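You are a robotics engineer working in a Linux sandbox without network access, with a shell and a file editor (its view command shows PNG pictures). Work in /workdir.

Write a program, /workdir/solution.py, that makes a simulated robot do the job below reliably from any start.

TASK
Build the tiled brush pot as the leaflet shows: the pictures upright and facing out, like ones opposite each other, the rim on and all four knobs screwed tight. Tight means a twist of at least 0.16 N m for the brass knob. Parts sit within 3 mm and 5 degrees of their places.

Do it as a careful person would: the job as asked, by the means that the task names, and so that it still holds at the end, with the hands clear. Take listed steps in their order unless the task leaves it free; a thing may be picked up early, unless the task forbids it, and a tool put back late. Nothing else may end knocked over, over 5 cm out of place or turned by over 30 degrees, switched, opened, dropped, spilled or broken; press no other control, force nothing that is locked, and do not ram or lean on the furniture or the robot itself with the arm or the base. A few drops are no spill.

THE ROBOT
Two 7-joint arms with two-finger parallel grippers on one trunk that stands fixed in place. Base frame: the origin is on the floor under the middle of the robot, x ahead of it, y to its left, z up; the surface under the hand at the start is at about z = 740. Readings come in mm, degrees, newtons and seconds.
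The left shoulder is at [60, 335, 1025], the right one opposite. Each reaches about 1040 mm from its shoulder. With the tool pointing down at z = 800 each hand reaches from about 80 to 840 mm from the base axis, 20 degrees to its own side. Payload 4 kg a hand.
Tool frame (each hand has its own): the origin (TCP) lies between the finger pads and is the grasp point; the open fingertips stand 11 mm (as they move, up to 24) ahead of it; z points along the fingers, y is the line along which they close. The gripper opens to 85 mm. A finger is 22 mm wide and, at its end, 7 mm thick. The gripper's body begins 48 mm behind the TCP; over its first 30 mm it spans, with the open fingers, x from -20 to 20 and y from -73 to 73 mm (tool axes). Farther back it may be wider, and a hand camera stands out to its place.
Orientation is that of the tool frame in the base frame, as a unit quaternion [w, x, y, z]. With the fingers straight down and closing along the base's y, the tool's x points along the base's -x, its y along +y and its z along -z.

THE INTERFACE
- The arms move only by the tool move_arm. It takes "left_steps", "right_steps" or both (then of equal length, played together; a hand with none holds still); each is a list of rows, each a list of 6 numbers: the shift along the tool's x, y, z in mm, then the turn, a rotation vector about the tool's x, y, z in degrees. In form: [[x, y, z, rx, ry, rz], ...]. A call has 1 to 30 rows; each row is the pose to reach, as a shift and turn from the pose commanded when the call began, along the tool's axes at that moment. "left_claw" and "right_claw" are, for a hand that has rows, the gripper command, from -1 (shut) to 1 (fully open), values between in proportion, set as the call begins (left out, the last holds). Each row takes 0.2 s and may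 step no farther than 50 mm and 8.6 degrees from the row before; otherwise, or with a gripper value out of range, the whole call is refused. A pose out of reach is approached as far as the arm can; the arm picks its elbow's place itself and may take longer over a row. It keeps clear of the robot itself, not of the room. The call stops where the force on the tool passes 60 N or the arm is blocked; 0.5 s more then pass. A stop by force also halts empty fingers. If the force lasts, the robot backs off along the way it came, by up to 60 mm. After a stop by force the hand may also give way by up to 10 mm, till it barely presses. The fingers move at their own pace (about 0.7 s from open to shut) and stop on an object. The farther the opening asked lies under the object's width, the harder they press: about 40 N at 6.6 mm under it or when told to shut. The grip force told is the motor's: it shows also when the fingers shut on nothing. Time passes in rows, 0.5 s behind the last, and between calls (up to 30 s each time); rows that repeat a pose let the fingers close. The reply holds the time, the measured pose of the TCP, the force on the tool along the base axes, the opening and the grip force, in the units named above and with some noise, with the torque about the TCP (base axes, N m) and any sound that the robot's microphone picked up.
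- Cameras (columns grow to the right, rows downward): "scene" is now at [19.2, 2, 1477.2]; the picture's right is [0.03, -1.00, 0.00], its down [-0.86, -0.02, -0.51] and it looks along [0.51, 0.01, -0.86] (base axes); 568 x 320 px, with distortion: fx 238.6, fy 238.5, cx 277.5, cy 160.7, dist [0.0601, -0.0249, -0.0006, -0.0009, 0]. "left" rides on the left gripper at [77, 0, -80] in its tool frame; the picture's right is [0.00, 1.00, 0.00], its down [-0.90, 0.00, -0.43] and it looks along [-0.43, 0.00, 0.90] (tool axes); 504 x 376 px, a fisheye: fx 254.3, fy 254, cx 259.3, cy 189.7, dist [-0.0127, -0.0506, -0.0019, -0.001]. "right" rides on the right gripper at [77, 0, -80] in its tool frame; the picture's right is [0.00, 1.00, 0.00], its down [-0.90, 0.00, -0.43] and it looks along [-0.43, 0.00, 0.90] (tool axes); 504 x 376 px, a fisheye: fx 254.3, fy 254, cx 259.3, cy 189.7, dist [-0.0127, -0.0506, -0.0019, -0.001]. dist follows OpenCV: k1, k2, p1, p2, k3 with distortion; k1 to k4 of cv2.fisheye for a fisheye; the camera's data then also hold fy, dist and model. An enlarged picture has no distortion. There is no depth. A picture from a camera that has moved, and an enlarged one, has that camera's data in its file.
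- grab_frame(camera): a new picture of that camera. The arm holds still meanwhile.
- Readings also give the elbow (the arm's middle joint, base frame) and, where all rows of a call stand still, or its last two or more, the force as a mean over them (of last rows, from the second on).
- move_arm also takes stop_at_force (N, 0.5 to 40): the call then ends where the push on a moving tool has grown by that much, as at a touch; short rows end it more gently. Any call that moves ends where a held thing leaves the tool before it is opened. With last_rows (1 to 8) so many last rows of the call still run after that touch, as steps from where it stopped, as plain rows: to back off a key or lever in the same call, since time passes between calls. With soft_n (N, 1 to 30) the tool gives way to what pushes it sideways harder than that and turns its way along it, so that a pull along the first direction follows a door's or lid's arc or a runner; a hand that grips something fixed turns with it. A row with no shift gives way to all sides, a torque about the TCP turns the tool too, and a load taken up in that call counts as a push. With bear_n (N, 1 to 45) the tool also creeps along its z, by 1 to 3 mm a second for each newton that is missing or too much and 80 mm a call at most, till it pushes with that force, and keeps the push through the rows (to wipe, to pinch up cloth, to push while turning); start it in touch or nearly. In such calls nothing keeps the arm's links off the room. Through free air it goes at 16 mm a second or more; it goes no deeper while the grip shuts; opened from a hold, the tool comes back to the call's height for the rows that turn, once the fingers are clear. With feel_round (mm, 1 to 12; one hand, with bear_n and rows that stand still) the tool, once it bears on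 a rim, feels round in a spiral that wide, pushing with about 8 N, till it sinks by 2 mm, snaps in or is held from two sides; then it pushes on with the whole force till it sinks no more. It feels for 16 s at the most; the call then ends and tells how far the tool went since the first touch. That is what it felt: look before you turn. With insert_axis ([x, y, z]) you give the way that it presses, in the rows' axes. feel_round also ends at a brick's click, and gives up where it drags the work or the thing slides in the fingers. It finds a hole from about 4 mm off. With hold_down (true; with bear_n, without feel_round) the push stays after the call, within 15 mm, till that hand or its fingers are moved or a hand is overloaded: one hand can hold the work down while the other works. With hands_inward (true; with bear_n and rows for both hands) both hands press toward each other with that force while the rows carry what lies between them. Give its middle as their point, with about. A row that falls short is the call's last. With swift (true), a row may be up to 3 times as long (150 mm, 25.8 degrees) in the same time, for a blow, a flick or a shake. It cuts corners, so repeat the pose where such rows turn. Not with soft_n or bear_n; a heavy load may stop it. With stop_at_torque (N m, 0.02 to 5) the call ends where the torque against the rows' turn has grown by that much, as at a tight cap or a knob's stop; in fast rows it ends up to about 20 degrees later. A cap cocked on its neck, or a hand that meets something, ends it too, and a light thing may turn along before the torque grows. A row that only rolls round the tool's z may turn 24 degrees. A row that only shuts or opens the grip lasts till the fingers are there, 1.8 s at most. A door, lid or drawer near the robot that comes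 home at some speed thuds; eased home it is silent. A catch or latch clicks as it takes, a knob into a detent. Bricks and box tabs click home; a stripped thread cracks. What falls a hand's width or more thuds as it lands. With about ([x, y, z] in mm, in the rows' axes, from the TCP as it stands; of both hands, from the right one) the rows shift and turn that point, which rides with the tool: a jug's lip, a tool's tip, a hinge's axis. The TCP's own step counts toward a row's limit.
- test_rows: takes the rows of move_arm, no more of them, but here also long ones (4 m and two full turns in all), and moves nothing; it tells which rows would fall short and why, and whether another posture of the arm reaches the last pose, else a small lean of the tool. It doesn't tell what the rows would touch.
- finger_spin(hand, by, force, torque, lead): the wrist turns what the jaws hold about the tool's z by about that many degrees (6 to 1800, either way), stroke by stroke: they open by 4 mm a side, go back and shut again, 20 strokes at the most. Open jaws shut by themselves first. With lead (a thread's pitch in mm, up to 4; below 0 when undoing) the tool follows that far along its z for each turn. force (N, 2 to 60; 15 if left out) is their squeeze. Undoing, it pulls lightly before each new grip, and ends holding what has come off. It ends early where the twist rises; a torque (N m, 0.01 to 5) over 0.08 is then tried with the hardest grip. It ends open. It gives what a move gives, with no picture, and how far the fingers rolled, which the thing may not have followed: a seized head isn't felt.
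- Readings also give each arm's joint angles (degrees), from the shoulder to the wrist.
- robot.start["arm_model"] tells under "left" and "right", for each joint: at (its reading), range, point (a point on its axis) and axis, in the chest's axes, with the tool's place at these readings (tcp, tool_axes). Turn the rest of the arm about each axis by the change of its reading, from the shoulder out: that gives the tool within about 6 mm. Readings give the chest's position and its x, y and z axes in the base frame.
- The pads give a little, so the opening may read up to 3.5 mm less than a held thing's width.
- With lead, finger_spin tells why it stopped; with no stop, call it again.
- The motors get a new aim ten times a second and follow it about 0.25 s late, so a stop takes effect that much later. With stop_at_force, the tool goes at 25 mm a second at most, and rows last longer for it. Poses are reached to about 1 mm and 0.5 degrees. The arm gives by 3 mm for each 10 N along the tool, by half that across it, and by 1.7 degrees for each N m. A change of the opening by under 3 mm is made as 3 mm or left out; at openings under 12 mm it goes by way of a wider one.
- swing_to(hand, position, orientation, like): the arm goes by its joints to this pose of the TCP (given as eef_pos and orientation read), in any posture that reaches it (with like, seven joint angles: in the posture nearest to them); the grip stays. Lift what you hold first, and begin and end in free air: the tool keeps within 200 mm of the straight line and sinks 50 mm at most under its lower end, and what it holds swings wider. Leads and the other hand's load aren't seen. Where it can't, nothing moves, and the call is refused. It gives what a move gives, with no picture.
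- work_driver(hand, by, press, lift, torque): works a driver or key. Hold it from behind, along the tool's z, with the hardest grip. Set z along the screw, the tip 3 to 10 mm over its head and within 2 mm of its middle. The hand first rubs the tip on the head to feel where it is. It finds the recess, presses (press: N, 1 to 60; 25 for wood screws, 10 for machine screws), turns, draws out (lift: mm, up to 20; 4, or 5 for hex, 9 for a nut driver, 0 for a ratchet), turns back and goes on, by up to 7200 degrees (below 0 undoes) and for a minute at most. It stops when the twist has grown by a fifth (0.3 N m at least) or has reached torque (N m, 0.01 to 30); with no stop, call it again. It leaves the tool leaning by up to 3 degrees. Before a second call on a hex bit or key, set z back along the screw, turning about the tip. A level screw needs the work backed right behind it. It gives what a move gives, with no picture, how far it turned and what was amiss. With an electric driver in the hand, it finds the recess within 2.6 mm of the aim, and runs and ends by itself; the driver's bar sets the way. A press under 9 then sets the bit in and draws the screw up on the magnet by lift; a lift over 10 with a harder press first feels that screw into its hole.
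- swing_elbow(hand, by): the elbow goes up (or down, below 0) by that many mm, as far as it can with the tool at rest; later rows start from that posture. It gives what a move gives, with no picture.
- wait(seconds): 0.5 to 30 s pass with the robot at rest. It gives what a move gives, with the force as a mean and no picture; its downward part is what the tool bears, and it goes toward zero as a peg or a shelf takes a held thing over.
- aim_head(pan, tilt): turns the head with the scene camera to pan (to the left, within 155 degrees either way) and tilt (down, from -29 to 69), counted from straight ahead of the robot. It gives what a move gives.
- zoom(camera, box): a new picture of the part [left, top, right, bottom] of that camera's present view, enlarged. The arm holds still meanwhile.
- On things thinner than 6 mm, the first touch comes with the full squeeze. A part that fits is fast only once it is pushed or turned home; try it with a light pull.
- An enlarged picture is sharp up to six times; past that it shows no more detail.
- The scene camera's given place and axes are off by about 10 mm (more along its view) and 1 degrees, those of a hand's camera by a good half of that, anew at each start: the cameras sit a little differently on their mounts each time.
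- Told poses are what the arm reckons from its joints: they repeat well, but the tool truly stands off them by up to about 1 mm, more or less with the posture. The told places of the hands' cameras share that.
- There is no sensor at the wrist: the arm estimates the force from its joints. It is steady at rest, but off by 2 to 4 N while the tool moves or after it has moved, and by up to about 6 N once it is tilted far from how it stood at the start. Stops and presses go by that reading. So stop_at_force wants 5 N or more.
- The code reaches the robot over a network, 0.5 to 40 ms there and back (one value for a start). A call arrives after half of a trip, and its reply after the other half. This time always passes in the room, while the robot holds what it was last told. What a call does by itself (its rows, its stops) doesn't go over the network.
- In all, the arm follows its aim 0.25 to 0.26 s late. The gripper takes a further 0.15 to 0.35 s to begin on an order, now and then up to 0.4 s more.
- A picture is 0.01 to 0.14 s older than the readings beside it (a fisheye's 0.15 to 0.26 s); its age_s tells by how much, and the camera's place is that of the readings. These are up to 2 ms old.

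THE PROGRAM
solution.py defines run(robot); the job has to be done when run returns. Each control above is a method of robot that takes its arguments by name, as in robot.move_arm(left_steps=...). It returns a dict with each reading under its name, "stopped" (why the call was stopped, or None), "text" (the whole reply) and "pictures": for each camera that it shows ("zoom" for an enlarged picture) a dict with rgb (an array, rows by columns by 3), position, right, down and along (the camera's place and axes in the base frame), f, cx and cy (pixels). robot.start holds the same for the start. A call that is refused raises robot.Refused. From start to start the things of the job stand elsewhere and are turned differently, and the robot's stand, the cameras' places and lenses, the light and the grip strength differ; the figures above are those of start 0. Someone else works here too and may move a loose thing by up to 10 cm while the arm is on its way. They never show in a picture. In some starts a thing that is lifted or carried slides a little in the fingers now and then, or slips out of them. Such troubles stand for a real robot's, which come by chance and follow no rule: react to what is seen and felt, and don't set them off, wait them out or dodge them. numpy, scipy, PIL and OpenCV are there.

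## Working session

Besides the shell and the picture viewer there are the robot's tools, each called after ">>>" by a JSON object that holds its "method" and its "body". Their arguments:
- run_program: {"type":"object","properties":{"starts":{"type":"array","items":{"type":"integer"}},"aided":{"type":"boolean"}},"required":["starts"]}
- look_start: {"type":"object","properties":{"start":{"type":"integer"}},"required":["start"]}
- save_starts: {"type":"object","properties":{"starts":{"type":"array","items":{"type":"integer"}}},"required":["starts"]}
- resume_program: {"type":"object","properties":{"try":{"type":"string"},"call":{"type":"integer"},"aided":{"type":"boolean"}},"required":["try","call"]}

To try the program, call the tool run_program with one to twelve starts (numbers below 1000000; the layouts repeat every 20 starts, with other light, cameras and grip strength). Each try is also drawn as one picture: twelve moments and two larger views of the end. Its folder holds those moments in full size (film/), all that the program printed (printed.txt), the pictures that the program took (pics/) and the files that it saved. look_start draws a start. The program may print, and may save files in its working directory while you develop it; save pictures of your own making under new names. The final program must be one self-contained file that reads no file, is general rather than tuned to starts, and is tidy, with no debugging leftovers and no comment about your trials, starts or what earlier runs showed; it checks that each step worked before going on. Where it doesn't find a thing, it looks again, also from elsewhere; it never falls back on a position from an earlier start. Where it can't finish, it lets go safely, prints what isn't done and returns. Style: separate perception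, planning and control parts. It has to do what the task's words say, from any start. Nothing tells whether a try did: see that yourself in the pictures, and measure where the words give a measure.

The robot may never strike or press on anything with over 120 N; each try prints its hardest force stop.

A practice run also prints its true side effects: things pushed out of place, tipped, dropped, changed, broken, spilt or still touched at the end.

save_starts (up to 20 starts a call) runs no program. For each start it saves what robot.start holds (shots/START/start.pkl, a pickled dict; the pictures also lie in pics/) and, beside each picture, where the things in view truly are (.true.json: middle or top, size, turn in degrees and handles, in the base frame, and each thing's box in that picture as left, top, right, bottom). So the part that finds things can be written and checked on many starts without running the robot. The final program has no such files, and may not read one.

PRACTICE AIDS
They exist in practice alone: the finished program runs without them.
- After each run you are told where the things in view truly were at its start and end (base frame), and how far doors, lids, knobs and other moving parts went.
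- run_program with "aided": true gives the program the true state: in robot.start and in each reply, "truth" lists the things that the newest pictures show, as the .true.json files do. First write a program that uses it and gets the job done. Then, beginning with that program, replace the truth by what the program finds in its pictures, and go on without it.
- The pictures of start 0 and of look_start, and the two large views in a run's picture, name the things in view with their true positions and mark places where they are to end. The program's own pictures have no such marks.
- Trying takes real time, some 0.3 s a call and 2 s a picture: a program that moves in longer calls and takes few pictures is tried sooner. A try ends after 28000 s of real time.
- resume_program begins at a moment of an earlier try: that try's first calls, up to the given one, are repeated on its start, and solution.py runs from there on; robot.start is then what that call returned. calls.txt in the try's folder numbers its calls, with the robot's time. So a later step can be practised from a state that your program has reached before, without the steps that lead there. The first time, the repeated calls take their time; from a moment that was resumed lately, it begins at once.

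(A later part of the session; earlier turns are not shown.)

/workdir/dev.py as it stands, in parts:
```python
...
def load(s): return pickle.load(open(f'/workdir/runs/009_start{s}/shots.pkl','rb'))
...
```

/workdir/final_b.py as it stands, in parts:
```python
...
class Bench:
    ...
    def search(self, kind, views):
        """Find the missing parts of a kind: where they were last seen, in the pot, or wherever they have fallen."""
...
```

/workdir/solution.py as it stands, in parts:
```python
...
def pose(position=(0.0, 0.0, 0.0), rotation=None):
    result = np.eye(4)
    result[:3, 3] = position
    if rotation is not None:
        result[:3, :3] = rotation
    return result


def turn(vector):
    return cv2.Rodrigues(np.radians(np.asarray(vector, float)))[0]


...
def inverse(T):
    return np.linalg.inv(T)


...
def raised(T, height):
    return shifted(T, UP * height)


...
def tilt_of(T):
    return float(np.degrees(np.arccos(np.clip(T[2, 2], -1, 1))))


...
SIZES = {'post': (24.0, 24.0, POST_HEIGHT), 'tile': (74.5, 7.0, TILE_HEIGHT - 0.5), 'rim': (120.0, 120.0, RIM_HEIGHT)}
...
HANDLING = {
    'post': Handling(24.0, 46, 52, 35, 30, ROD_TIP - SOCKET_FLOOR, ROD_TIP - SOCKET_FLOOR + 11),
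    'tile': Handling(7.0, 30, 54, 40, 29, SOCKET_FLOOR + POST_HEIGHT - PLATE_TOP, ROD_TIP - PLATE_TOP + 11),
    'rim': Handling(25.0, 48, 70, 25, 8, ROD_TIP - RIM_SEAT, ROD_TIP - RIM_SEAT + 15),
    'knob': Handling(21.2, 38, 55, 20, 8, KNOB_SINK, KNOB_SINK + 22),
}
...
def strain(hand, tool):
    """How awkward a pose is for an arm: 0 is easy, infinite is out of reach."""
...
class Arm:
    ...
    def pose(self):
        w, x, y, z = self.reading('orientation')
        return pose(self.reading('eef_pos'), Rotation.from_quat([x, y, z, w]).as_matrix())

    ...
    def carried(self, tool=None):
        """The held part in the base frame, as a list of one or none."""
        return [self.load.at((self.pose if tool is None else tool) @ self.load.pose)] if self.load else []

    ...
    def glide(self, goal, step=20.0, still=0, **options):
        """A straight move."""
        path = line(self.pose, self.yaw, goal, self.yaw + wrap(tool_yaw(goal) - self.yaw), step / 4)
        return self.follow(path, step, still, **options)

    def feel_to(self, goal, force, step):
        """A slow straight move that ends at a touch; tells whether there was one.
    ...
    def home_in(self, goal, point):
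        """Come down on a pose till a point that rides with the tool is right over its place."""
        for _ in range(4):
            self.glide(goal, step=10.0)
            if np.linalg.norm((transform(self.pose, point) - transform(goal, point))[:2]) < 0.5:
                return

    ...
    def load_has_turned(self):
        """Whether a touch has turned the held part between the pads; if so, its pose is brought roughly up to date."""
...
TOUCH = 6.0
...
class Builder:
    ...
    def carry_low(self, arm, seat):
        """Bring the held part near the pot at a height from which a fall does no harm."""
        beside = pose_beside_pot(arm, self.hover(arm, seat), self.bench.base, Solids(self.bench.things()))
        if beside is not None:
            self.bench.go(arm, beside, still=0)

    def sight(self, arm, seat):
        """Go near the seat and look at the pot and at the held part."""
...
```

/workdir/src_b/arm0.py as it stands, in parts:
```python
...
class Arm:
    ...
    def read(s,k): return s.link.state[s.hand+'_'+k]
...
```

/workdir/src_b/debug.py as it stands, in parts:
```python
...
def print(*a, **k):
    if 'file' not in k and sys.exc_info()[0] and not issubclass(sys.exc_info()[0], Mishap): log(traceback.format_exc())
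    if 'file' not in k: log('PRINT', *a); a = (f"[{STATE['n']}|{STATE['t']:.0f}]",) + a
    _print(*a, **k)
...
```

```bash
cd /workdir && cat src/exp12.py src/exp13.py src/exp14.py src/debug.py; cat build.py; cat held.py; cat t53.py | head -60
```

```text
_steps = Builder.steps_left
Builder.steps_left = lambda self: [s for s in _steps(self) if s[0] in ('post', 'tile')]
MOST_SETBACKS = 2
_check = Arm.check_load
def check_load(self):
    r = _check(self)
    p = self.carried()[0]
    ts = [t for t in STATE['truth'] if KIND.get(t['name']) == p.kind]
    t = min(ts, key=lambda t: np.linalg.norm(t['centre'] - p.middle)) if ts else None
    log('LOAD', p.kind, r, 'v', len(STATE['views']) - 1, 'mid', p.middle, 'tilt', round(tilt_of(p.pose), 1), 'yaw', round(yaw_of(p.pose), 1), '| truth', t and (t['centre'] - p.middle, t['tilt'], t['yaw']))
    return r
Arm.check_load = check_load
_lower2 = Builder.lower
KN = dict(n=0)
def lower2(arm, seat, nudges):
    if arm.load.kind == 'tile':
        KN['n'] += 1
        if KN['n'] in (2, 5):
            log('KNOCK'); seat = seat @ pose((10 if KN['n'] == 2 else -10, 0, -22))
            _lower2(arm, seat, nudges); return False
    return _lower2(arm, seat, nudges)
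Builder.lower = staticmethod(lower2)
MOST_SETBACKS = 5


# ---- development only ----
import pickle, time, traceback, sys
np.set_printoptions(precision=1, suppress=True, linewidth=200)
LOG = open('log.txt', 'w'); STATE = dict(t=0, truth=[], views=[], fits=[], link=None, n=0)
KIND = {'pot base': 'base', 'grooved post': 'post', 'tall fish tile': 'tile', 'tall flower tile': 'tile', 'square rim': 'rim', 'brass knob': 'knob', 'peg stand': 'stand', 'tile rack': 'rack'}
import warnings
def log(*a): print(f"[{STATE['n']}|{STATE['t']:.0f}]", *a, file=LOG, flush=True)
_print = print
def print(*a, **k):
    if 'file' not in k and sys.exc_info()[0] and not issubclass(sys.exc_info()[0], Mishap): log(traceback.format_exc())
    if 'file' not in k: log('PRINT', *a); a = (f"[{STATE['n']}|{STATE['t']:.0f}]",) + a
    _print(*a, **k)
def near(r, p):
    ts = [t for t in r.get('truth') or [] if KIND.get(t['name']) in ('post', 'tile', 'rim', 'knob') and np.linalg.norm(t['centre'][:2] - p[:2]) < (55 if 'rim' in t['name'] else 14) and abs(t['centre'][2] - p[2]) < 70]
    t = min(ts, key=lambda t: np.linalg.norm(t['centre'] - p)) if ts else None
    base = [b['yaw'] for b in r.get('truth') or [] if b['name'] == 'pot base']
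    return f"| {KIND[t['name']]} {t['centre'] - p} z{t['foot_top_z'][0]:.0f} y{t['yaw']:.0f} t{t['tilt']} base{base}" if t else ''
_call = Link.call
def call(self, name, **k):
    r = _call(self, name, **k); STATE['n'] += 1
    STATE['t'] = self.readings['t']
    if r.get('truth'): STATE['truth'] = r['truth']
    extra = [l[:170] for l in r['text'].split('\n') if not l.startswith(('t:', 'left_', 'right_', 'chest', 'head ', 'left joints', 'right joints', 'truth')) and 'times; it has' not in l and 'changed by as much' not in l]
    hand = k.get('hand') or ('left' if 'left_steps' in k else 'right' if 'right_steps' in k else None)
    if hand and 'left_eef_pos' in r:
        g = lambda n: np.array(r[f'{hand}_{n}'])
        log('     ', name[:6], hand[0], len(k.get(hand + '_steps', [])), {a: b for a, b in k.items() if 'steps' not in a and a not in ('hand', 'like', 'position', 'orientation')}, g('eef_pos'), 'F', g('force'), 'w', g('grip_width'), 'g', g('grip_force').round(), 'j', g('joint angles').astype(int), 'Mz', g('moment')[2], 'STOP' if r['stopped'] else '', near(r, g('eef_pos')))
    if extra: log('   !', name, extra)
    return r
Link.call = call
_snap = Arm.snap
def snap(self, box, occ):
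    v = _snap(self, box, occ); v.id = len(STATE['views'])
    STATE['views'].append(dict(png=cv2.imencode('.jpg', v.image.astype(np.uint8), [cv2.IMWRITE_JPEG_QUALITY, 97, cv2.IMWRITE_JPEG_SAMPLING_FACTOR, cv2.IMWRITE_JPEG_SAMPLING_FACTOR_444])[1], camera=v.camera, focal=v.focal, centre=v.centre, tool=self.pose, hand=self.hand, width=self.opening,
        load=[(p.kind, p.pose) for p in occ[1:]], truth=STATE['truth'], n=STATE['n'], t=STATE['t'], ref=v if v.id < 20 else None))
    return v
Arm.snap = snap
_match = match
def vid(v): return v.id if hasattr(v, 'id') else next((i for i, s in enumerate(STATE['views']) if s['ref'] and s['ref'].image is v.image), -1)
def match(parts, views, slack, others=(), frame=None, **k):
    m = _match(parts, views, slack, others, frame, **k)
    p = parts[0]; q = p.at(m.motion @ p.pose); note = ''
    ts = [t for t in STATE['truth'] if KIND.get(t['name']) == p.kind]
    if ts and len(views) == 1:
        t = min(ts, key=lambda t: np.linalg.norm(t['centre'] - q.middle)); note = f"vs truth {q.middle - t['centre']} yaw {wrap(yaw_of(q.pose) - t['yaw']):.1f}"
    who = sys._getframe(1).f_code.co_name; who = {'match_near_first': sys._getframe(2).f_code.co_name, '<genexpr>': sys._getframe(3).f_code.co_name + '/' + sys._getframe(4).f_code.co_name, 'fitted': sys._getframe(2).f_code.co_name}.get(who, who)
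    log(f"  fit#{len(STATE['fits'])} {who} {p.kind}x{len(parts)} v{vid(views[0])}x{len(views)} s{m.support:.2f} d{q.middle - p.middle} r{turn_vector(m.motion)}", note)
    STATE['fits'].append(dict(who=who, parts=[(a.kind, a.pose.copy()) for a in parts], views=[vid(v) for v in views], slack=slack, others=[(a.kind, a.pose.copy()) for a in others if a.kind in SHAPES], frame=frame, motion=m.motion, support=m.support))
    return m
def traced(cls, name, show=lambda *a: ''):
    f = getattr(cls, name); static = isinstance(cls.__dict__[name], staticmethod)
    def g(*a, **k):
        log('>', name, show(*a)); r = f(*a, **k); log('<', name, r if isinstance(r, (bool, np.bool_)) else ''); return r
    setattr(cls, name, staticmethod(g) if static else g)
for n in ('take_stock', 'calibrate', 'inspect'): traced(Bench, n)
traced(Bench, 'search', lambda s, k, v: (k, s.missing(k)))
show = lambda p: f"{p.kind} {p.picture} {p.middle} tilt {tilt_of(p.pose):.0f}"
traced(Bench, 'examine', lambda s, p: show(p))
traced(Builder, 'set_right', lambda s, p: show(p))
traced(Builder, 'put_down')
_rec = recognise
def recognise(g, v, o):
    p = _rec(g, v, o); ts = [t for t in STATE['truth'] if KIND.get(t['name']) == g.kind]
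    t = min(ts, key=lambda t: np.linalg.norm(t['centre'] - (p or g).middle)) if ts else None
    log('REC', show(p) if p else None, [x.id for x in v], '| truth', t and (t['name'], t['centre'], t['tilt'], t['yaw'])); return p
traced(Builder, 'do_step', lambda s, *a: a)
traced(Builder, 'pick', lambda s, t: (t.hand, t.part.kind, t.part.pose[:3, 3], t.place, 'tilt', round(tilt_of(t.grasp @ pose(rotation=POINT_DOWN)))))
traced(Builder, 'mount')
traced(Builder, 'screw', lambda s, p: (p, s.knobs[p]))
_lower = Builder.lower
def lower(arm, seat, nudges):
    r = _lower(arm, seat, nudges); log('GAP', arm.load.kind, r, round(arm.carried()[0].pose[2, 3] - seat[2, 3], 1), len(nudges)); return r
Builder.lower = staticmethod(lower)
_home = Arm.home_in
def home_in(self, goal, point):
    _home(self, goal, point); log('   homed', transform(self.pose, point) - transform(goal, point), 'ang', turn_vector(self.pose @ inverse(goal)))
Arm.home_in = home_in
_run = run
def run(robot):
    STATE['truth'] = robot.start.get('truth') or []
    try: _run(robot)
    except Exception: log(traceback.format_exc()); _print(traceback.format_exc()[-900:])
    for v in STATE['views']:
        r = v.pop('ref')
        if r: v['camera'] = r.camera
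    pickle.dump(dict(views=STATE['views'], fits=STATE['fits']), open('dbg.pkl', 'wb'))
    _print('end t', STATE['t'], 'calls', STATE['n'], 'pictures', len(STATE['views']), 'cpu', round(time.process_time()), 'MB', __import__('resource').getrusage(0).ru_maxrss // 1000)
_linit = Link.__init__
def linit(self, robot):
    _linit(self, robot)
    self.readings = dict(self.readings); self.readings['pictures'] = {h: self.readings['pictures'].get(h) or robot.grab_frame(camera=h)['pictures'][h] for h in SIDES}
Link.__init__ = linit
import sys,os
mods=['head','geometry','parts','edges','survey','strays','planning','regrip','control','job']+sys.argv[1:]
open('/workdir/solution.py','w').write(''.join(open(f'/workdir/src/{m}.py').read() for m in mods if os.path.exists(f'/workdir/src/{m}.py')))
from dev import *
CASES=pickle.load(open('held_cases.pkl','rb'))
def setup(c):
    s=c['view']; kind=c['kind']
    view=View(cv2.imdecode(s['png'],1).astype(np.float32),s['camera'],s['focal'],s['centre'],[Part('gripper',s['tool'],gripper_shape(round(s['width'])))])
    believed=Part(kind,c['fits'][0]['parts'][0][1])
    gripped=Part(kind,c['fits'][1]['parts'][0][1]) if len(c['fits'])>3 else believed
    ts=[t for t in s['truth'] if KIND.get(t['name'])==kind]
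    t=min(ts,key=lambda t:np.linalg.norm(t['centre']-believed.middle)) if ts else None
    return view,s['tool'],believed,gripped,t
def err(part,t,tool):
    d=part.middle-t['centre']; R=turn([0,0,tool_yaw(tool)])
    return np.r_[R.T@d,tilt_of(part.pose)-t['tilt']]
def old(view,tool,believed,gripped):
    guesses=[believed]+[believed.at(raised(gripped.pose,-s)) for s in np.arange(0,HANDLING[believed.kind].slide,7)]
    seen=match_held(guesses,view,tool)
    return believed.at(seen.motion@believed.pose),seen.support
from multiprocessing import Pool
def fingers_only(view,tool,width):
    b=gripper_shape(round(width)).boxes
    view.hand=[Part('gripper',tool,block_shape(b[[6,7,9,10]]))]
def chains():
    """gripped pose in the tool frame for old runs: carried on from the first check of a hold"""
def evaluate(fn,kind,limit=3,ids=None,show=True):
    global _one
    def _one(i):
        c=CASES[i]; view,tool,b,g,t=setup(c)
        if t is None: return None
        t0=time.process_time(); p,s=fn(view,tool,b,g,c)
        return i,c['run'],c['vi'],round(tool_tilt(tool)),err(g,t,tool),err(p,t,tool),s,t['tilt'],p.pose,time.process_time()-t0
    with Pool(2) as P: R=[r for r in P.map(_one,ids or [i for i,c in enumerate(CASES) if c['kind']==kind and c['run']>='016']) if r]
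    np.set_printoptions(precision=1)
    E=np.array([r[5] for r in R]); print(len(R),'rms(clipped)',np.sqrt(np.mean(np.clip(E,-4,4)**2,0)).round(2).tolist(),'bad',(np.abs(E).max(1)>limit).sum(),'cpu',np.mean([r[9] for r in R]))
    for r in R:
        if show and np.abs(r[5]).max()>limit: print(*r[:6],f'{r[6]:.2f}',r[7])
    pickle.dump(R,open('/tmp/last_eval.pkl','wb'))
    return R
from held import *
def spot(view,tool,b,g,pivots,slides,slack,w):
    view.hand=[Part('gripper',tool,fingers_shape(w))]
    turned=[tool@pose(rotation=turn([0,p,0]))@inverse(tool)@g.pose for p in pivots]
    guesses=[b]+[b.at(raised(o,-s)) for o in turned for s in slides]
    seen=match_held(guesses,slack,view,tool)
    return (b.at(seen.motion@b.pose) if seen.found else b),seen.support
def new(view,tool,b,g,c):
    k=b.kind
    if k=='tile': b=g
    return spot(view,tool,b,g,[0],np.arange(0,HANDLING[k].slide,5),IN_FINGERS if k=='tile' else SLIPPED,c['view']['width'])
def turned(view,tool,b,g,c):
    p,s=new(view,tool,b,g,c)
    q,s2=spot(view,tool,p,g,range(-24,25,8),(0,11,22),SLIPPED,c['view']['width'])
    if s2>0.25 and difference(p.pose,q.pose)[1]>=3: print('TURNED',c['run'],c['vi'],round(s,2),round(s2,2),flush=True); return q,s2
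    return p,s
if sys.argv[1]=='t':
    evaluate(turned,'tile',ids=[i for i,c in enumerate(CASES) if c['kind']=='tile' and c['run']>='016' and c['view']['tool'][2,3]>950])
else:
    for k in ('rim','knob','post'): evaluate(new,k,2.6)
```

```bash
cd /workdir && cat > src/exp15.py <<'EOF'
_steps = Builder.steps_left
Builder.steps_left = lambda self: [s for s in _steps(self) if s[0] in ('post', 'tile')]
MOST_SETBACKS = 2
TRIALS = []
def entry_with(hand, tile, seat, push):
    def poses(side):
        corner = pose((side * SIZES['tile'][0] / 2, 0, 0))
        return [seat @ pose((side * along, 0, HANDLING['tile'].entry - depth)) @ corner
                @ pose(rotation=turn([0, side * tilt, 0])) @ inverse(corner) @ inverse(tile.pose)
                for along, depth, tilt in ((-2.5, -3, 7), (-2.5, 4.5, 7), (push, 4.5, 7), (push, 4.5, 0), (push, 12, 0))]
    return min(poses(1), poses(-1), key=lambda tools: strain(hand, tools[0]))
def truth_of(kind, middle):
    ts = [t for t in STATE['truth'] if KIND.get(t['name']) == kind]
    return min(ts, key=lambda t: np.linalg.norm(t['centre'] - middle)) if ts else None
def verdict(arm):
    keep = arm.load, arm.gripped
    p = arm.carried()[0]
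    r = arm.load_has_turned()
    t = truth_of('tile', p.middle)
    q = arm.carried()[0]
    log('TURN', r, 'v', len(STATE['views']) - 1, 'believed tilt', round(tilt_of(p.pose), 1), 'seen', round(tilt_of(q.pose), 1), q.middle - p.middle, '| truth', t and (t['centre'] - p.middle, t['tilt']))
    TRIALS.append(dict(v=len(STATE['views']) - 1, load=keep[0].pose, gripped=keep[1].pose, verdict=r))
    arm.load, arm.gripped = keep
_mount = Builder.mount
def mount(self, arm, place, seat):
    if arm.load.kind == 'tile':
        self.carry_low(arm, seat)
        for push in (1.5, 0.5, -0.5, 2.5, 3.5, 4.5, 5.5):
            self.sight(arm, seat)
            hover = self.hover(arm, seat)
            arm.glide(hover)
            b0 = truth_of('base', self.bench.base.middle)
            over, dipped, pushed, level, entered = entry_with(arm.hand, arm.load, self.bench.base.pose @ seat, push)
            arm.home_in(over, arm.load.pose[:3, 3])
            result = 'first'
            if not arm.feel_to(dipped, TOUCH, 2.0):
                arm.glide(pushed, step=2.0)
                arm.glide(level, step=2.0)
                result = 'second' if arm.feel_to(entered, TOUCH, 2.0) else 'in'
            arm.glide(raised(arm.pose, 20), step=10.0)
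            arm.glide(hover, step=12.0)
            b1 = truth_of('base', self.bench.base.middle)
            log('TRIAL', len(self.bench.mounted) - 4, arm.hand, 'push', push, result, 'pot moved', b0 and b1 and (np.array(b1['centre']) - b0['centre'], b1['yaw'] - b0['yaw']))
            if result != 'in':
                self.sight(arm, seat)
                verdict(arm)
    _mount(self, arm, place, seat)
    pickle.dump(TRIALS, open('trials.pkl', 'wb'))
Builder.mount = mount
EOF
python build.py debug exp15 && python -c "import ast;ast.parse(open('solution.py').read())"
```

```text
(no output)
```

>>> {"method": "run_program", "body": {"starts": [96,76,13,18], "aided": true}}

```text
start 96: the program ran to its end; ended at 883 s after 677 calls; force stops 0; side effects: none; picture: runs/053_start96/film.png
truly, at the start (base frame, mm): pot base middle [506.0, 100.0, 809.0], turned 180.0 degrees; grooved post middle [303.0, 259.0, 804.0], turned -97.0 degrees; tall fish tile middle [393.0, -252.0, 802.0], turned -60.0 degrees; grooved post middle [364.0, 251.0, 804.0], turned -7.0 degrees; tall flower tile middle [446.0, -221.0, 802.0], turned -60.0 degrees; grooved post middle [426.0, 243.0, 804.0], turned -97.0 degrees; tall fish tile middle [500.0, -190.0, 802.0], turned -60.0 degrees; grooved post middle [487.0, 235.0, 804.0], turned 173.0 degrees; tall flower tile middle [554.0, -159.0, 802.0], turned -60.0 degrees; square rim middle [362.0, 399.0, 746.0], turned 13.0 degrees; brass knob middle [299.0, -139.0, 749.0], turned -63.0 degrees; brass knob middle [529.0, -67.0, 749.0], turned 21.0 degrees; brass knob middle [278.0, -62.0, 749.0], turned -53.0 degrees; brass knob middle [309.0, -261.0, 749.0], turned -144.0 degrees; tile rack middle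 [473.0, -205.0, 759.0], turned -60.0 degrees; leaflet middle [745.0, -34.0, 873.0], turned -89.0 degrees
truly, at the end (base frame, mm): pot base middle [492.0, 81.0, 809.0], turned -176.0 degrees; grooved post middle [444.0, 123.0, 804.0], turned -86.0 degrees; tall fish tile middle [489.0, 127.0, 807.0], turned -176.0 degrees; grooved post middle [540.0, 40.0, 804.0], turned 96.0 degrees; tall flower tile middle [536.0, 85.0, 807.0], turned 94.0 degrees; grooved post middle [450.0, 33.0, 804.0], turned 2.0 degrees; tall fish tile middle [495.0, 36.0, 807.0], turned 4.0 degrees; grooved post middle [533.0, 130.0, 804.0], turned -176.0 degrees; tall flower tile middle [448.0, 78.0, 807.0], turned -86.0 degrees; square rim middle [362.0, 399.0, 746.0], turned 13.0 degrees; brass knob middle [299.0, -139.0, 749.0], turned -63.0 degrees; brass knob middle [529.0, -67.0, 749.0], turned 21.0 degrees; brass knob middle [278.0, -62.0, 749.0], turned -53.0 degrees; brass knob middle [309.0, -261.0, 749.0], turned -144.0 degrees; unfired yellow dish middle [371.0, 640.0, 750.0], turned -95.0 degrees; unfired yellow dish middle [284.0, 640.0, 750.0], turned -83.0 degrees
[677|882] The pot is built; its knobs bore twists of [0.0, 0.0, 0.0, 0.0] N m.
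end t 882.5 calls 677 pictures 137 cpu 60 MB 260

start 76: the program ran to its end; ended at 1131 s after 868 calls; force stops 0; side effects: none; picture: runs/053_start76/film.png
truly, at the start (base frame, mm): pot base middle [506.0, 100.0, 809.0], turned 180.0 degrees; grooved post middle [303.0, 259.0, 804.0], turned -97.0 degrees; tall fish tile middle [393.0, -252.0, 802.0], turned -60.0 degrees; grooved post middle [364.0, 251.0, 804.0], turned -7.0 degrees; tall flower tile middle [446.0, -221.0, 802.0], turned -60.0 degrees; grooved post middle [426.0, 243.0, 804.0], turned -97.0 degrees; tall fish tile middle [500.0, -190.0, 802.0], turned -60.0 degrees; grooved post middle [487.0, 235.0, 804.0], turned 173.0 degrees; tall flower tile middle [554.0, -159.0, 802.0], turned -60.0 degrees; square rim middle [362.0, 399.0, 746.0], turned 13.0 degrees; brass knob middle [299.0, -139.0, 749.0], turned -63.0 degrees; brass knob middle [529.0, -67.0, 749.0], turned 21.0 degrees; brass knob middle [278.0, -62.0, 749.0], turned -53.0 degrees; brass knob middle [309.0, -261.0, 749.0], turned -144.0 degrees; tile rack middle [473.0, -205.0, 759.0], turned -60.0 degrees; peg stand middle [395.0, 247.0, 757.0], turned -97.0 degrees
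truly, at the end (base frame, mm): pot base middle [501.0, 76.0, 809.0], turned -171.0 degrees; grooved post middle [450.0, 114.0, 804.0], turned -81.0 degrees; tall fish tile middle [494.0, 121.0, 807.0], turned -171.0 degrees; grooved post middle [552.0, 38.0, 804.0], turned 101.0 degrees; tall flower tile middle [457.0, 70.0, 807.0], turned -82.0 degrees; grooved post middle [463.0, 24.0, 804.0], turned 8.0 degrees; tall fish tile middle [508.0, 31.0, 807.0], turned 9.0 degrees; grooved post middle [539.0, 127.0, 804.0], turned -173.0 degrees; tall flower tile middle [544.0, 82.0, 807.0], turned 99.0 degrees; square rim middle [362.0, 399.0, 746.0], turned 13.0 degrees; brass knob middle [299.0, -139.0, 749.0], turned -63.0 degrees; brass knob middle [529.0, -67.0, 749.0], turned 21.0 degrees; brass knob middle [278.0, -62.0, 749.0], turned -53.0 degrees; brass knob middle [309.0, -261.0, 749.0], turned -144.0 degrees; unfired yellow dish middle [371.0, 640.0, 750.0], turned -95.0 degrees; unfired yellow dish middle [284.0, 640.0, 750.0], turned -83.0 degrees
[439|586] Looking again: the tile has turned in the fingers.
[868|1131] The pot is built; its knobs bore twists of [0.0, 0.0, 0.0, 0.0] N m.
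end t 1131.3 calls 868 pictures 179 cpu 80 MB 272

start 13: the program ran to its end; ended at 866 s after 686 calls; force stops 0; side effects: none; picture: runs/053_start13/film.png
truly, at the start (base frame, mm): pot base middle [594.0, -7.0, 809.0], turned 8.0 degrees; grooved post middle [524.0, 181.0, 804.0], turned -88.0 degrees; tall fish tile middle [432.0, -154.0, 802.0], turned -90.0 degrees; grooved post middle [586.0, 183.0, 804.0], turned 2.0 degrees; tall flower tile middle [494.0, -154.0, 802.0], turned -90.0 degrees; grooved post middle [647.0, 186.0, 804.0], turned -88.0 degrees; tall fish tile middle [556.0, -154.0, 802.0], turned -90.0 degrees; grooved post middle [709.0, 188.0, 804.0], turned -178.0 degrees; tall flower tile middle [618.0, -155.0, 802.0], turned -90.0 degrees; square rim middle [617.0, 394.0, 746.0], turned 98.0 degrees; brass knob middle [626.0, -326.0, 749.0], turned -28.0 degrees; brass knob middle [744.0, -118.0, 749.0], turned 47.0 degrees; brass knob middle [695.0, -194.0, 749.0], turned 83.0 degrees; brass knob middle [539.0, -386.0, 749.0], turned 86.0 degrees; tile rack middle [525.0, -154.0, 759.0], turned -90.0 degrees; peg stand middle [616.0, 184.0, 757.0], turned -88.0 degrees
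truly, at the end (base frame, mm): pot base middle [577.0, -33.0, 809.0], turned 8.0 degrees; grooved post middle [526.0, 5.0, 804.0], turned -83.0 degrees; tall fish tile middle [533.0, -39.0, 807.0], turned -83.0 degrees; grooved post middle [538.0, -84.0, 804.0], turned 8.0 degrees; tall flower tile middle [572.0, 11.0, 807.0], turned -172.0 degrees; grooved post middle [616.0, 18.0, 804.0], turned -172.0 degrees; tall fish tile middle [622.0, -26.0, 807.0], turned 98.0 degrees; grooved post middle [628.0, -71.0, 804.0], turned 98.0 degrees; tall flower tile middle [584.0, -78.0, 807.0], turned 9.0 degrees; square rim middle [617.0, 394.0, 746.0], turned 98.0 degrees; brass knob middle [626.0, -326.0, 749.0], turned -28.0 degrees; brass knob middle [744.0, -118.0, 749.0], turned 47.0 degrees; brass knob middle [695.0, -194.0, 749.0], turned 83.0 degrees; brass knob middle [539.0, -386.0, 749.0], turned 86.0 degrees; unfired yellow dish middle [434.0, 590.0, 750.0], turned -83.0 degrees; unfired yellow dish middle [521.0, 590.0, 750.0], turned -95.0 degrees
[686|866] The pot is built; its knobs bore twists of [0.0, 0.0, 0.0, 0.0] N m.
end t 865.6 calls 686 pictures 140 cpu 60 MB 251

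start 18: the program ran to its end; ended at 874 s after 691 calls; force stops 0; side effects: none; picture: runs/053_start18/film.png
truly, at the start (base frame, mm): pot base middle [472.0, 96.0, 809.0], turned -80.0 degrees; grooved post middle [368.0, 290.0, 804.0], turned -63.0 degrees; tall fish tile middle [447.0, -81.0, 802.0], turned -83.0 degrees; grooved post middle [424.0, 318.0, 804.0], turned 27.0 degrees; tall flower tile middle [508.0, -74.0, 802.0], turned -83.0 degrees; grooved post middle [479.0, 347.0, 804.0], turned -63.0 degrees; tall fish tile middle [570.0, -67.0, 802.0], turned -83.0 degrees; grooved post middle [534.0, 375.0, 804.0], turned -153.0 degrees; tall flower tile middle [631.0, -60.0, 802.0], turned -83.0 degrees; square rim middle [587.0, 515.0, 746.0], turned -11.0 degrees; brass knob middle [546.0, -190.0, 749.0], turned -10.0 degrees; brass knob middle [749.0, -88.0, 749.0], turned 34.0 degrees; brass knob middle [496.0, -367.0, 749.0], turned -175.0 degrees; brass knob middle [631.0, -192.0, 749.0], turned 110.0 degrees; tile rack middle [539.0, -71.0, 759.0], turned -83.0 degrees; peg stand middle [451.0, 333.0, 757.0], turned -63.0 degrees
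truly, at the end (base frame, mm): pot base middle [476.0, 94.0, 809.0], turned -44.0 degrees; grooved post middle [413.0, 93.0, 804.0], turned -44.0 degrees; tall fish tile middle [509.0, 63.0, 807.0], turned 46.0 degrees; grooved post middle [478.0, 30.0, 804.0], turned 45.0 degrees; tall flower tile middle [507.0, 126.0, 807.0], turned 136.0 degrees; grooved post middle [475.0, 158.0, 804.0], turned -135.0 degrees; tall fish tile middle [444.0, 126.0, 807.0], turned -134.0 degrees; grooved post middle [540.0, 95.0, 804.0], turned 138.0 degrees; tall flower tile middle [445.0, 63.0, 807.0], turned -44.0 degrees; square rim middle [587.0, 515.0, 746.0], turned -11.0 degrees; brass knob middle [546.0, -190.0, 749.0], turned -10.0 degrees; brass knob middle [749.0, -88.0, 749.0], turned 34.0 degrees; brass knob middle [496.0, -367.0, 749.0], turned -175.0 degrees; brass knob middle [631.0, -192.0, 749.0], turned 110.0 degrees; unfired yellow dish middle [384.0, 690.0, 750.0], turned -83.0 degrees; unfired yellow dish middle [471.0, 690.0, 750.0], turned -95.0 degrees
[691|874] The pot is built; its knobs bore twists of [0.0, 0.0, 0.0, 0.0] N m.
end t 873.8 calls 691 pictures 131 cpu 54 MB 257
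```

```bash
cd /workdir && cp final_b.py solution.py; python - <<'EOF'
import re,glob,collections
tab=collections.defaultdict(dict)
for d in sorted(glob.glob('runs/053_*')):
    n=0
    for l in open(d+'/log.txt'):
        m=re.search(r'TRIAL (\d) (\w+) push (\S+) (\w+) pot moved (.*)',l)
        if m:
            if m[3]=='1.5': n+=1
            tab[(d[5:],n,m[1],m[2])][float(m[3])]=m[4]
for k,v in tab.items(): print(k,[v.get(p,'-') for p in (-0.5,0.5,1.5,2.5,3.5,4.5,5.5)])
EOF
grep -h "TURN\|PRINT" runs/053_*/log.txt | cut -c1-200; grep -h TRIAL runs/053_start96/log.txt | cut -c1-140
```

```text
('053_start13', 1, '0', 'right') ['in', 'in', 'in', 'in', 'in', 'second', 'second']
('053_start13', 2, '1', 'right') ['in', 'in', 'in', 'in', 'in', 'in', 'second']
('053_start13', 3, '2', 'right') ['in', 'in', 'in', 'in', 'in', 'in', 'second']
('053_start13', 4, '3', 'right') ['in', 'in', 'in', 'in', 'in', 'in', 'second']
('053_start18', 1, '0', 'left') ['in', 'in', 'in', 'in', 'in', 'in', 'second']
('053_start18', 2, '1', 'left') ['in', 'in', 'in', 'in', 'in', 'second', 'in']
('053_start18', 3, '2', 'left') ['in', 'in', 'in', 'in', 'in', 'in', 'second']
('053_start18', 4, '3', 'right') ['in', 'in', 'in', 'in', 'in', 'in', 'in']
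('053_start76', 1, '0', 'right') ['in', 'in', 'in', 'in', 'in', 'in', 'second']
('053_start76', 2, '1', 'right') ['second', 'in', 'in', 'first', 'first', 'in', 'second']
('053_start76', 3, '1', 'right') ['in', 'in', 'in', 'in', 'in', 'second', 'in']
('053_start76', 4, '2', 'right') ['in', 'in', 'in', 'in', 'in', 'in', 'in']
('053_start76', 5, '3', 'right') ['in', 'in', 'in', 'in', 'in', 'in', 'second']
('053_start96', 1, '0', 'right') ['in', 'in', 'in', 'in', 'in', 'second', 'second']
('053_start96', 2, '1', 'right') ['in', 'in', 'in', 'in', 'in', 'in', 'second']
('053_start96', 3, '2', 'right') ['in', 'in', 'in', 'in', 'in', 'in', 'second']
('053_start96', 4, '3', 'right') ['in', 'in', 'in', 'in', 'in', 'in', 'second']
[266|370] TURN False v 62 believed tilt 0.3 seen 0.3 [0. 0. 0.] | truth (array([ 0.5, -0.8, -0.1]), 0)
[282|387] TURN False v 67 believed tilt 0.7 seen 0.7 [0. 0. 0.] | truth (array([ 0.2, -1.2, -0.4]), 1)
[408|531] TURN False v 89 believed tilt 0.5 seen 0.5 [0. 0. 0.] | truth (array([0.4, 0.1, 0.3]), 0)
[538|680] TURN False v 111 believed tilt 0.2 seen 0.2 [0. 0. 0.] | truth (array([-0.7, -1. , -0.4]), 0)
[661|826] TURN False v 133 believed tilt 0.3 seen 0.3 [0. 0. 0.] | truth (array([-0.2, -0.1, -0.4]), 0)
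[686|866] PRINT The pot is built; its knobs bore twists of [0.0, 0.0, 0.0, 0.0] N m.
[277|379] TURN False v 64 believed tilt 1.4 seen 1.4 [0. 0. 0.] | truth (array([ 0. ,  0.3, -0.5]), 2)
[394|515] TURN False v 84 believed tilt 1.5 seen 1.5 [0. 0. 0.] | truth (array([ 0.2,  0.1, -0.8]), 2)
[544|687] TURN False v 108 believed tilt 1.7 seen 1.7 [0. 0. 0.] | truth (array([-0.3,  0.3, -0.5]), 2)
[691|874] PRINT The pot is built; its knobs bore twists of [0.0, 0.0, 0.0, 0.0] N m.
[284|408] TURN True v 65 believed tilt 0.4 seen 25.1 [-32.9  -2.9 -17.4] | truth (array([-0.8, -0.1, -0.5]), 0)
[356|500] TURN True v 79 believed tilt 0.2 seen 12.1 [ 5.7  1.3 -7.4] | truth (array([  2.1,   0.5, -10.5]), 10)
[373|515] TURN True v 84 believed tilt 0.6 seen 10.1 [3.6 0.3 4.1] | truth (array([ 1.9, -0.5,  2.9]), 10)
[387|528] TURN True v 89 believed tilt 0.2 seen 9.9 [3.9 0.4 4. ] | truth (array([1.9, 0.5, 2.7]), 9)
[422|568] TURN True v 96 believed tilt 1.3 seen 29.4 [10.5  0.9 17. ] | truth (array([ 6.1,  0.4, 13.1]), 29)
[439|586] PRINT Looking again: the tile has turned in the fingers.
[577|776] TURN False v 132 believed tilt 0.7 seen 0.7 [0. 0. 0.] | truth (array([-2. ,  0.1, -1.5]), 1)
[848|1101] TURN False v 175 believed tilt 0.4 seen 0.4 [0. 0. 0.] | truth (array([-1.3, -0.6, -1. ]), 0)
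[868|1131] PRINT The pot is built; its knobs bore twists of [0.0, 0.0, 0.0, 0.0] N m.
[259|385] TURN True v 62 believed tilt 0.6 seen 23.1 [-23.2  -1.    5.2] | truth (array([-0.5,  0.9, -1.8]), 0)
[276|402] TURN True v 67 believed tilt 0.4 seen 20.2 [-20.2  -1.8   5.7] | truth (array([-0.3,  0.2, -1.2]), 0)
[404|553] TURN False v 89 believed tilt 0.8 seen 0.8 [0. 0. 0.] | truth (array([-0.8,  1. , -1.3]), 1)
[529|704] TURN False v 111 believed tilt 0.9 seen 0.9 [0. 0. 0.] | truth (array([-0.4, -0.2, -1. ]), 1)
[657|852] TURN False v 133 believed tilt 1.4 seen 1.4 [0. 0. 0.] | truth (array([ 0.2,  0.3, -0.4]), 1)
[677|882] PRINT The pot is built; its knobs bore twists of [0.0, 0.0, 0.0, 0.0] N m.
[188|307] TRIAL 0 right push 1.5 in pot moved (array([0., 1., 0.]), 1.0)
[203|323] TRIAL 0 right push 0.5 in pot moved (array([0., 0., 0.]), 0.0)
[215|338] TRIAL 0 right push -0.5 in pot moved (array([0., 0., 0.]), 0.0)
[230|355] TRIAL 0 right push 2.5 in pot moved (array([-1.,  1.,  0.]), 1.0)
[242|369] TRIAL 0 right push 3.5 in pot moved (array([-2.,  1.,  0.]), 1.0)
[254|383] TRIAL 0 right push 4.5 second pot moved (array([-2.,  2.,  0.]), 3.0)
[271|400] TRIAL 0 right push 5.5 second pot moved (array([-4.,  3.,  0.]), 4.0)
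[320|462] TRIAL 1 right push 1.5 in pot moved (array([-1., -2.,  0.]), -1.0)
[332|476] TRIAL 1 right push 0.5 in pot moved (array([0., 0., 0.]), 0.0)
[344|489] TRIAL 1 right push -0.5 in pot moved (array([0., 0., 0.]), 0.0)
[356|504] TRIAL 1 right push 2.5 in pot moved (array([-1., -2.,  0.]), -2.0)
[371|520] TRIAL 1 right push 3.5 in pot moved (array([-2., -1.,  0.]), -2.0)
[386|536] TRIAL 1 right push 4.5 in pot moved (array([ 2., -2.,  0.]), 2.0)
[399|551] TRIAL 1 right push 5.5 second pot moved (array([-2., -3.,  0.]), -3.0)
[444|611] TRIAL 2 right push 1.5 in pot moved (array([1., 0., 0.]), -1.0)
[458|626] TRIAL 2 right push 0.5 in pot moved (array([0., 0., 0.]), 0.0)
[473|643] TRIAL 2 right push -0.5 in pot moved (array([0., 0., 0.]), 0.0)
[488|659] TRIAL 2 right push 2.5 in pot moved (array([ 1., -1.,  0.]), -1.0)
[500|674] TRIAL 2 right push 3.5 in pot moved (array([ 1., -2.,  0.]), -2.0)
[512|688] TRIAL 2 right push 4.5 in pot moved (array([ 3., -2.,  0.]), 358.0)
[524|702] TRIAL 2 right push 5.5 second pot moved (array([ 2., -3.,  0.]), -3.0)
[570|759] TRIAL 3 right push 1.5 in pot moved (array([0., 0., 0.]), 0.0)
[582|773] TRIAL 3 right push 0.5 in pot moved (array([0., 0., 0.]), 0.0)
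[597|788] TRIAL 3 right push -0.5 in pot moved (array([0., 0., 0.]), 0.0)
[610|803] TRIAL 3 right push 2.5 in pot moved (array([-2., -2.,  0.]), 1.0)
[625|820] TRIAL 3 right push 3.5 in pot moved (array([-2., -1.,  0.]), 2.0)
[640|836] TRIAL 3 right push 4.5 in pot moved (array([-2., -3.,  0.]), -357.0)
[652|850] TRIAL 3 right push 5.5 second pot moved (array([-2., -3.,  0.]), 3.0)
```

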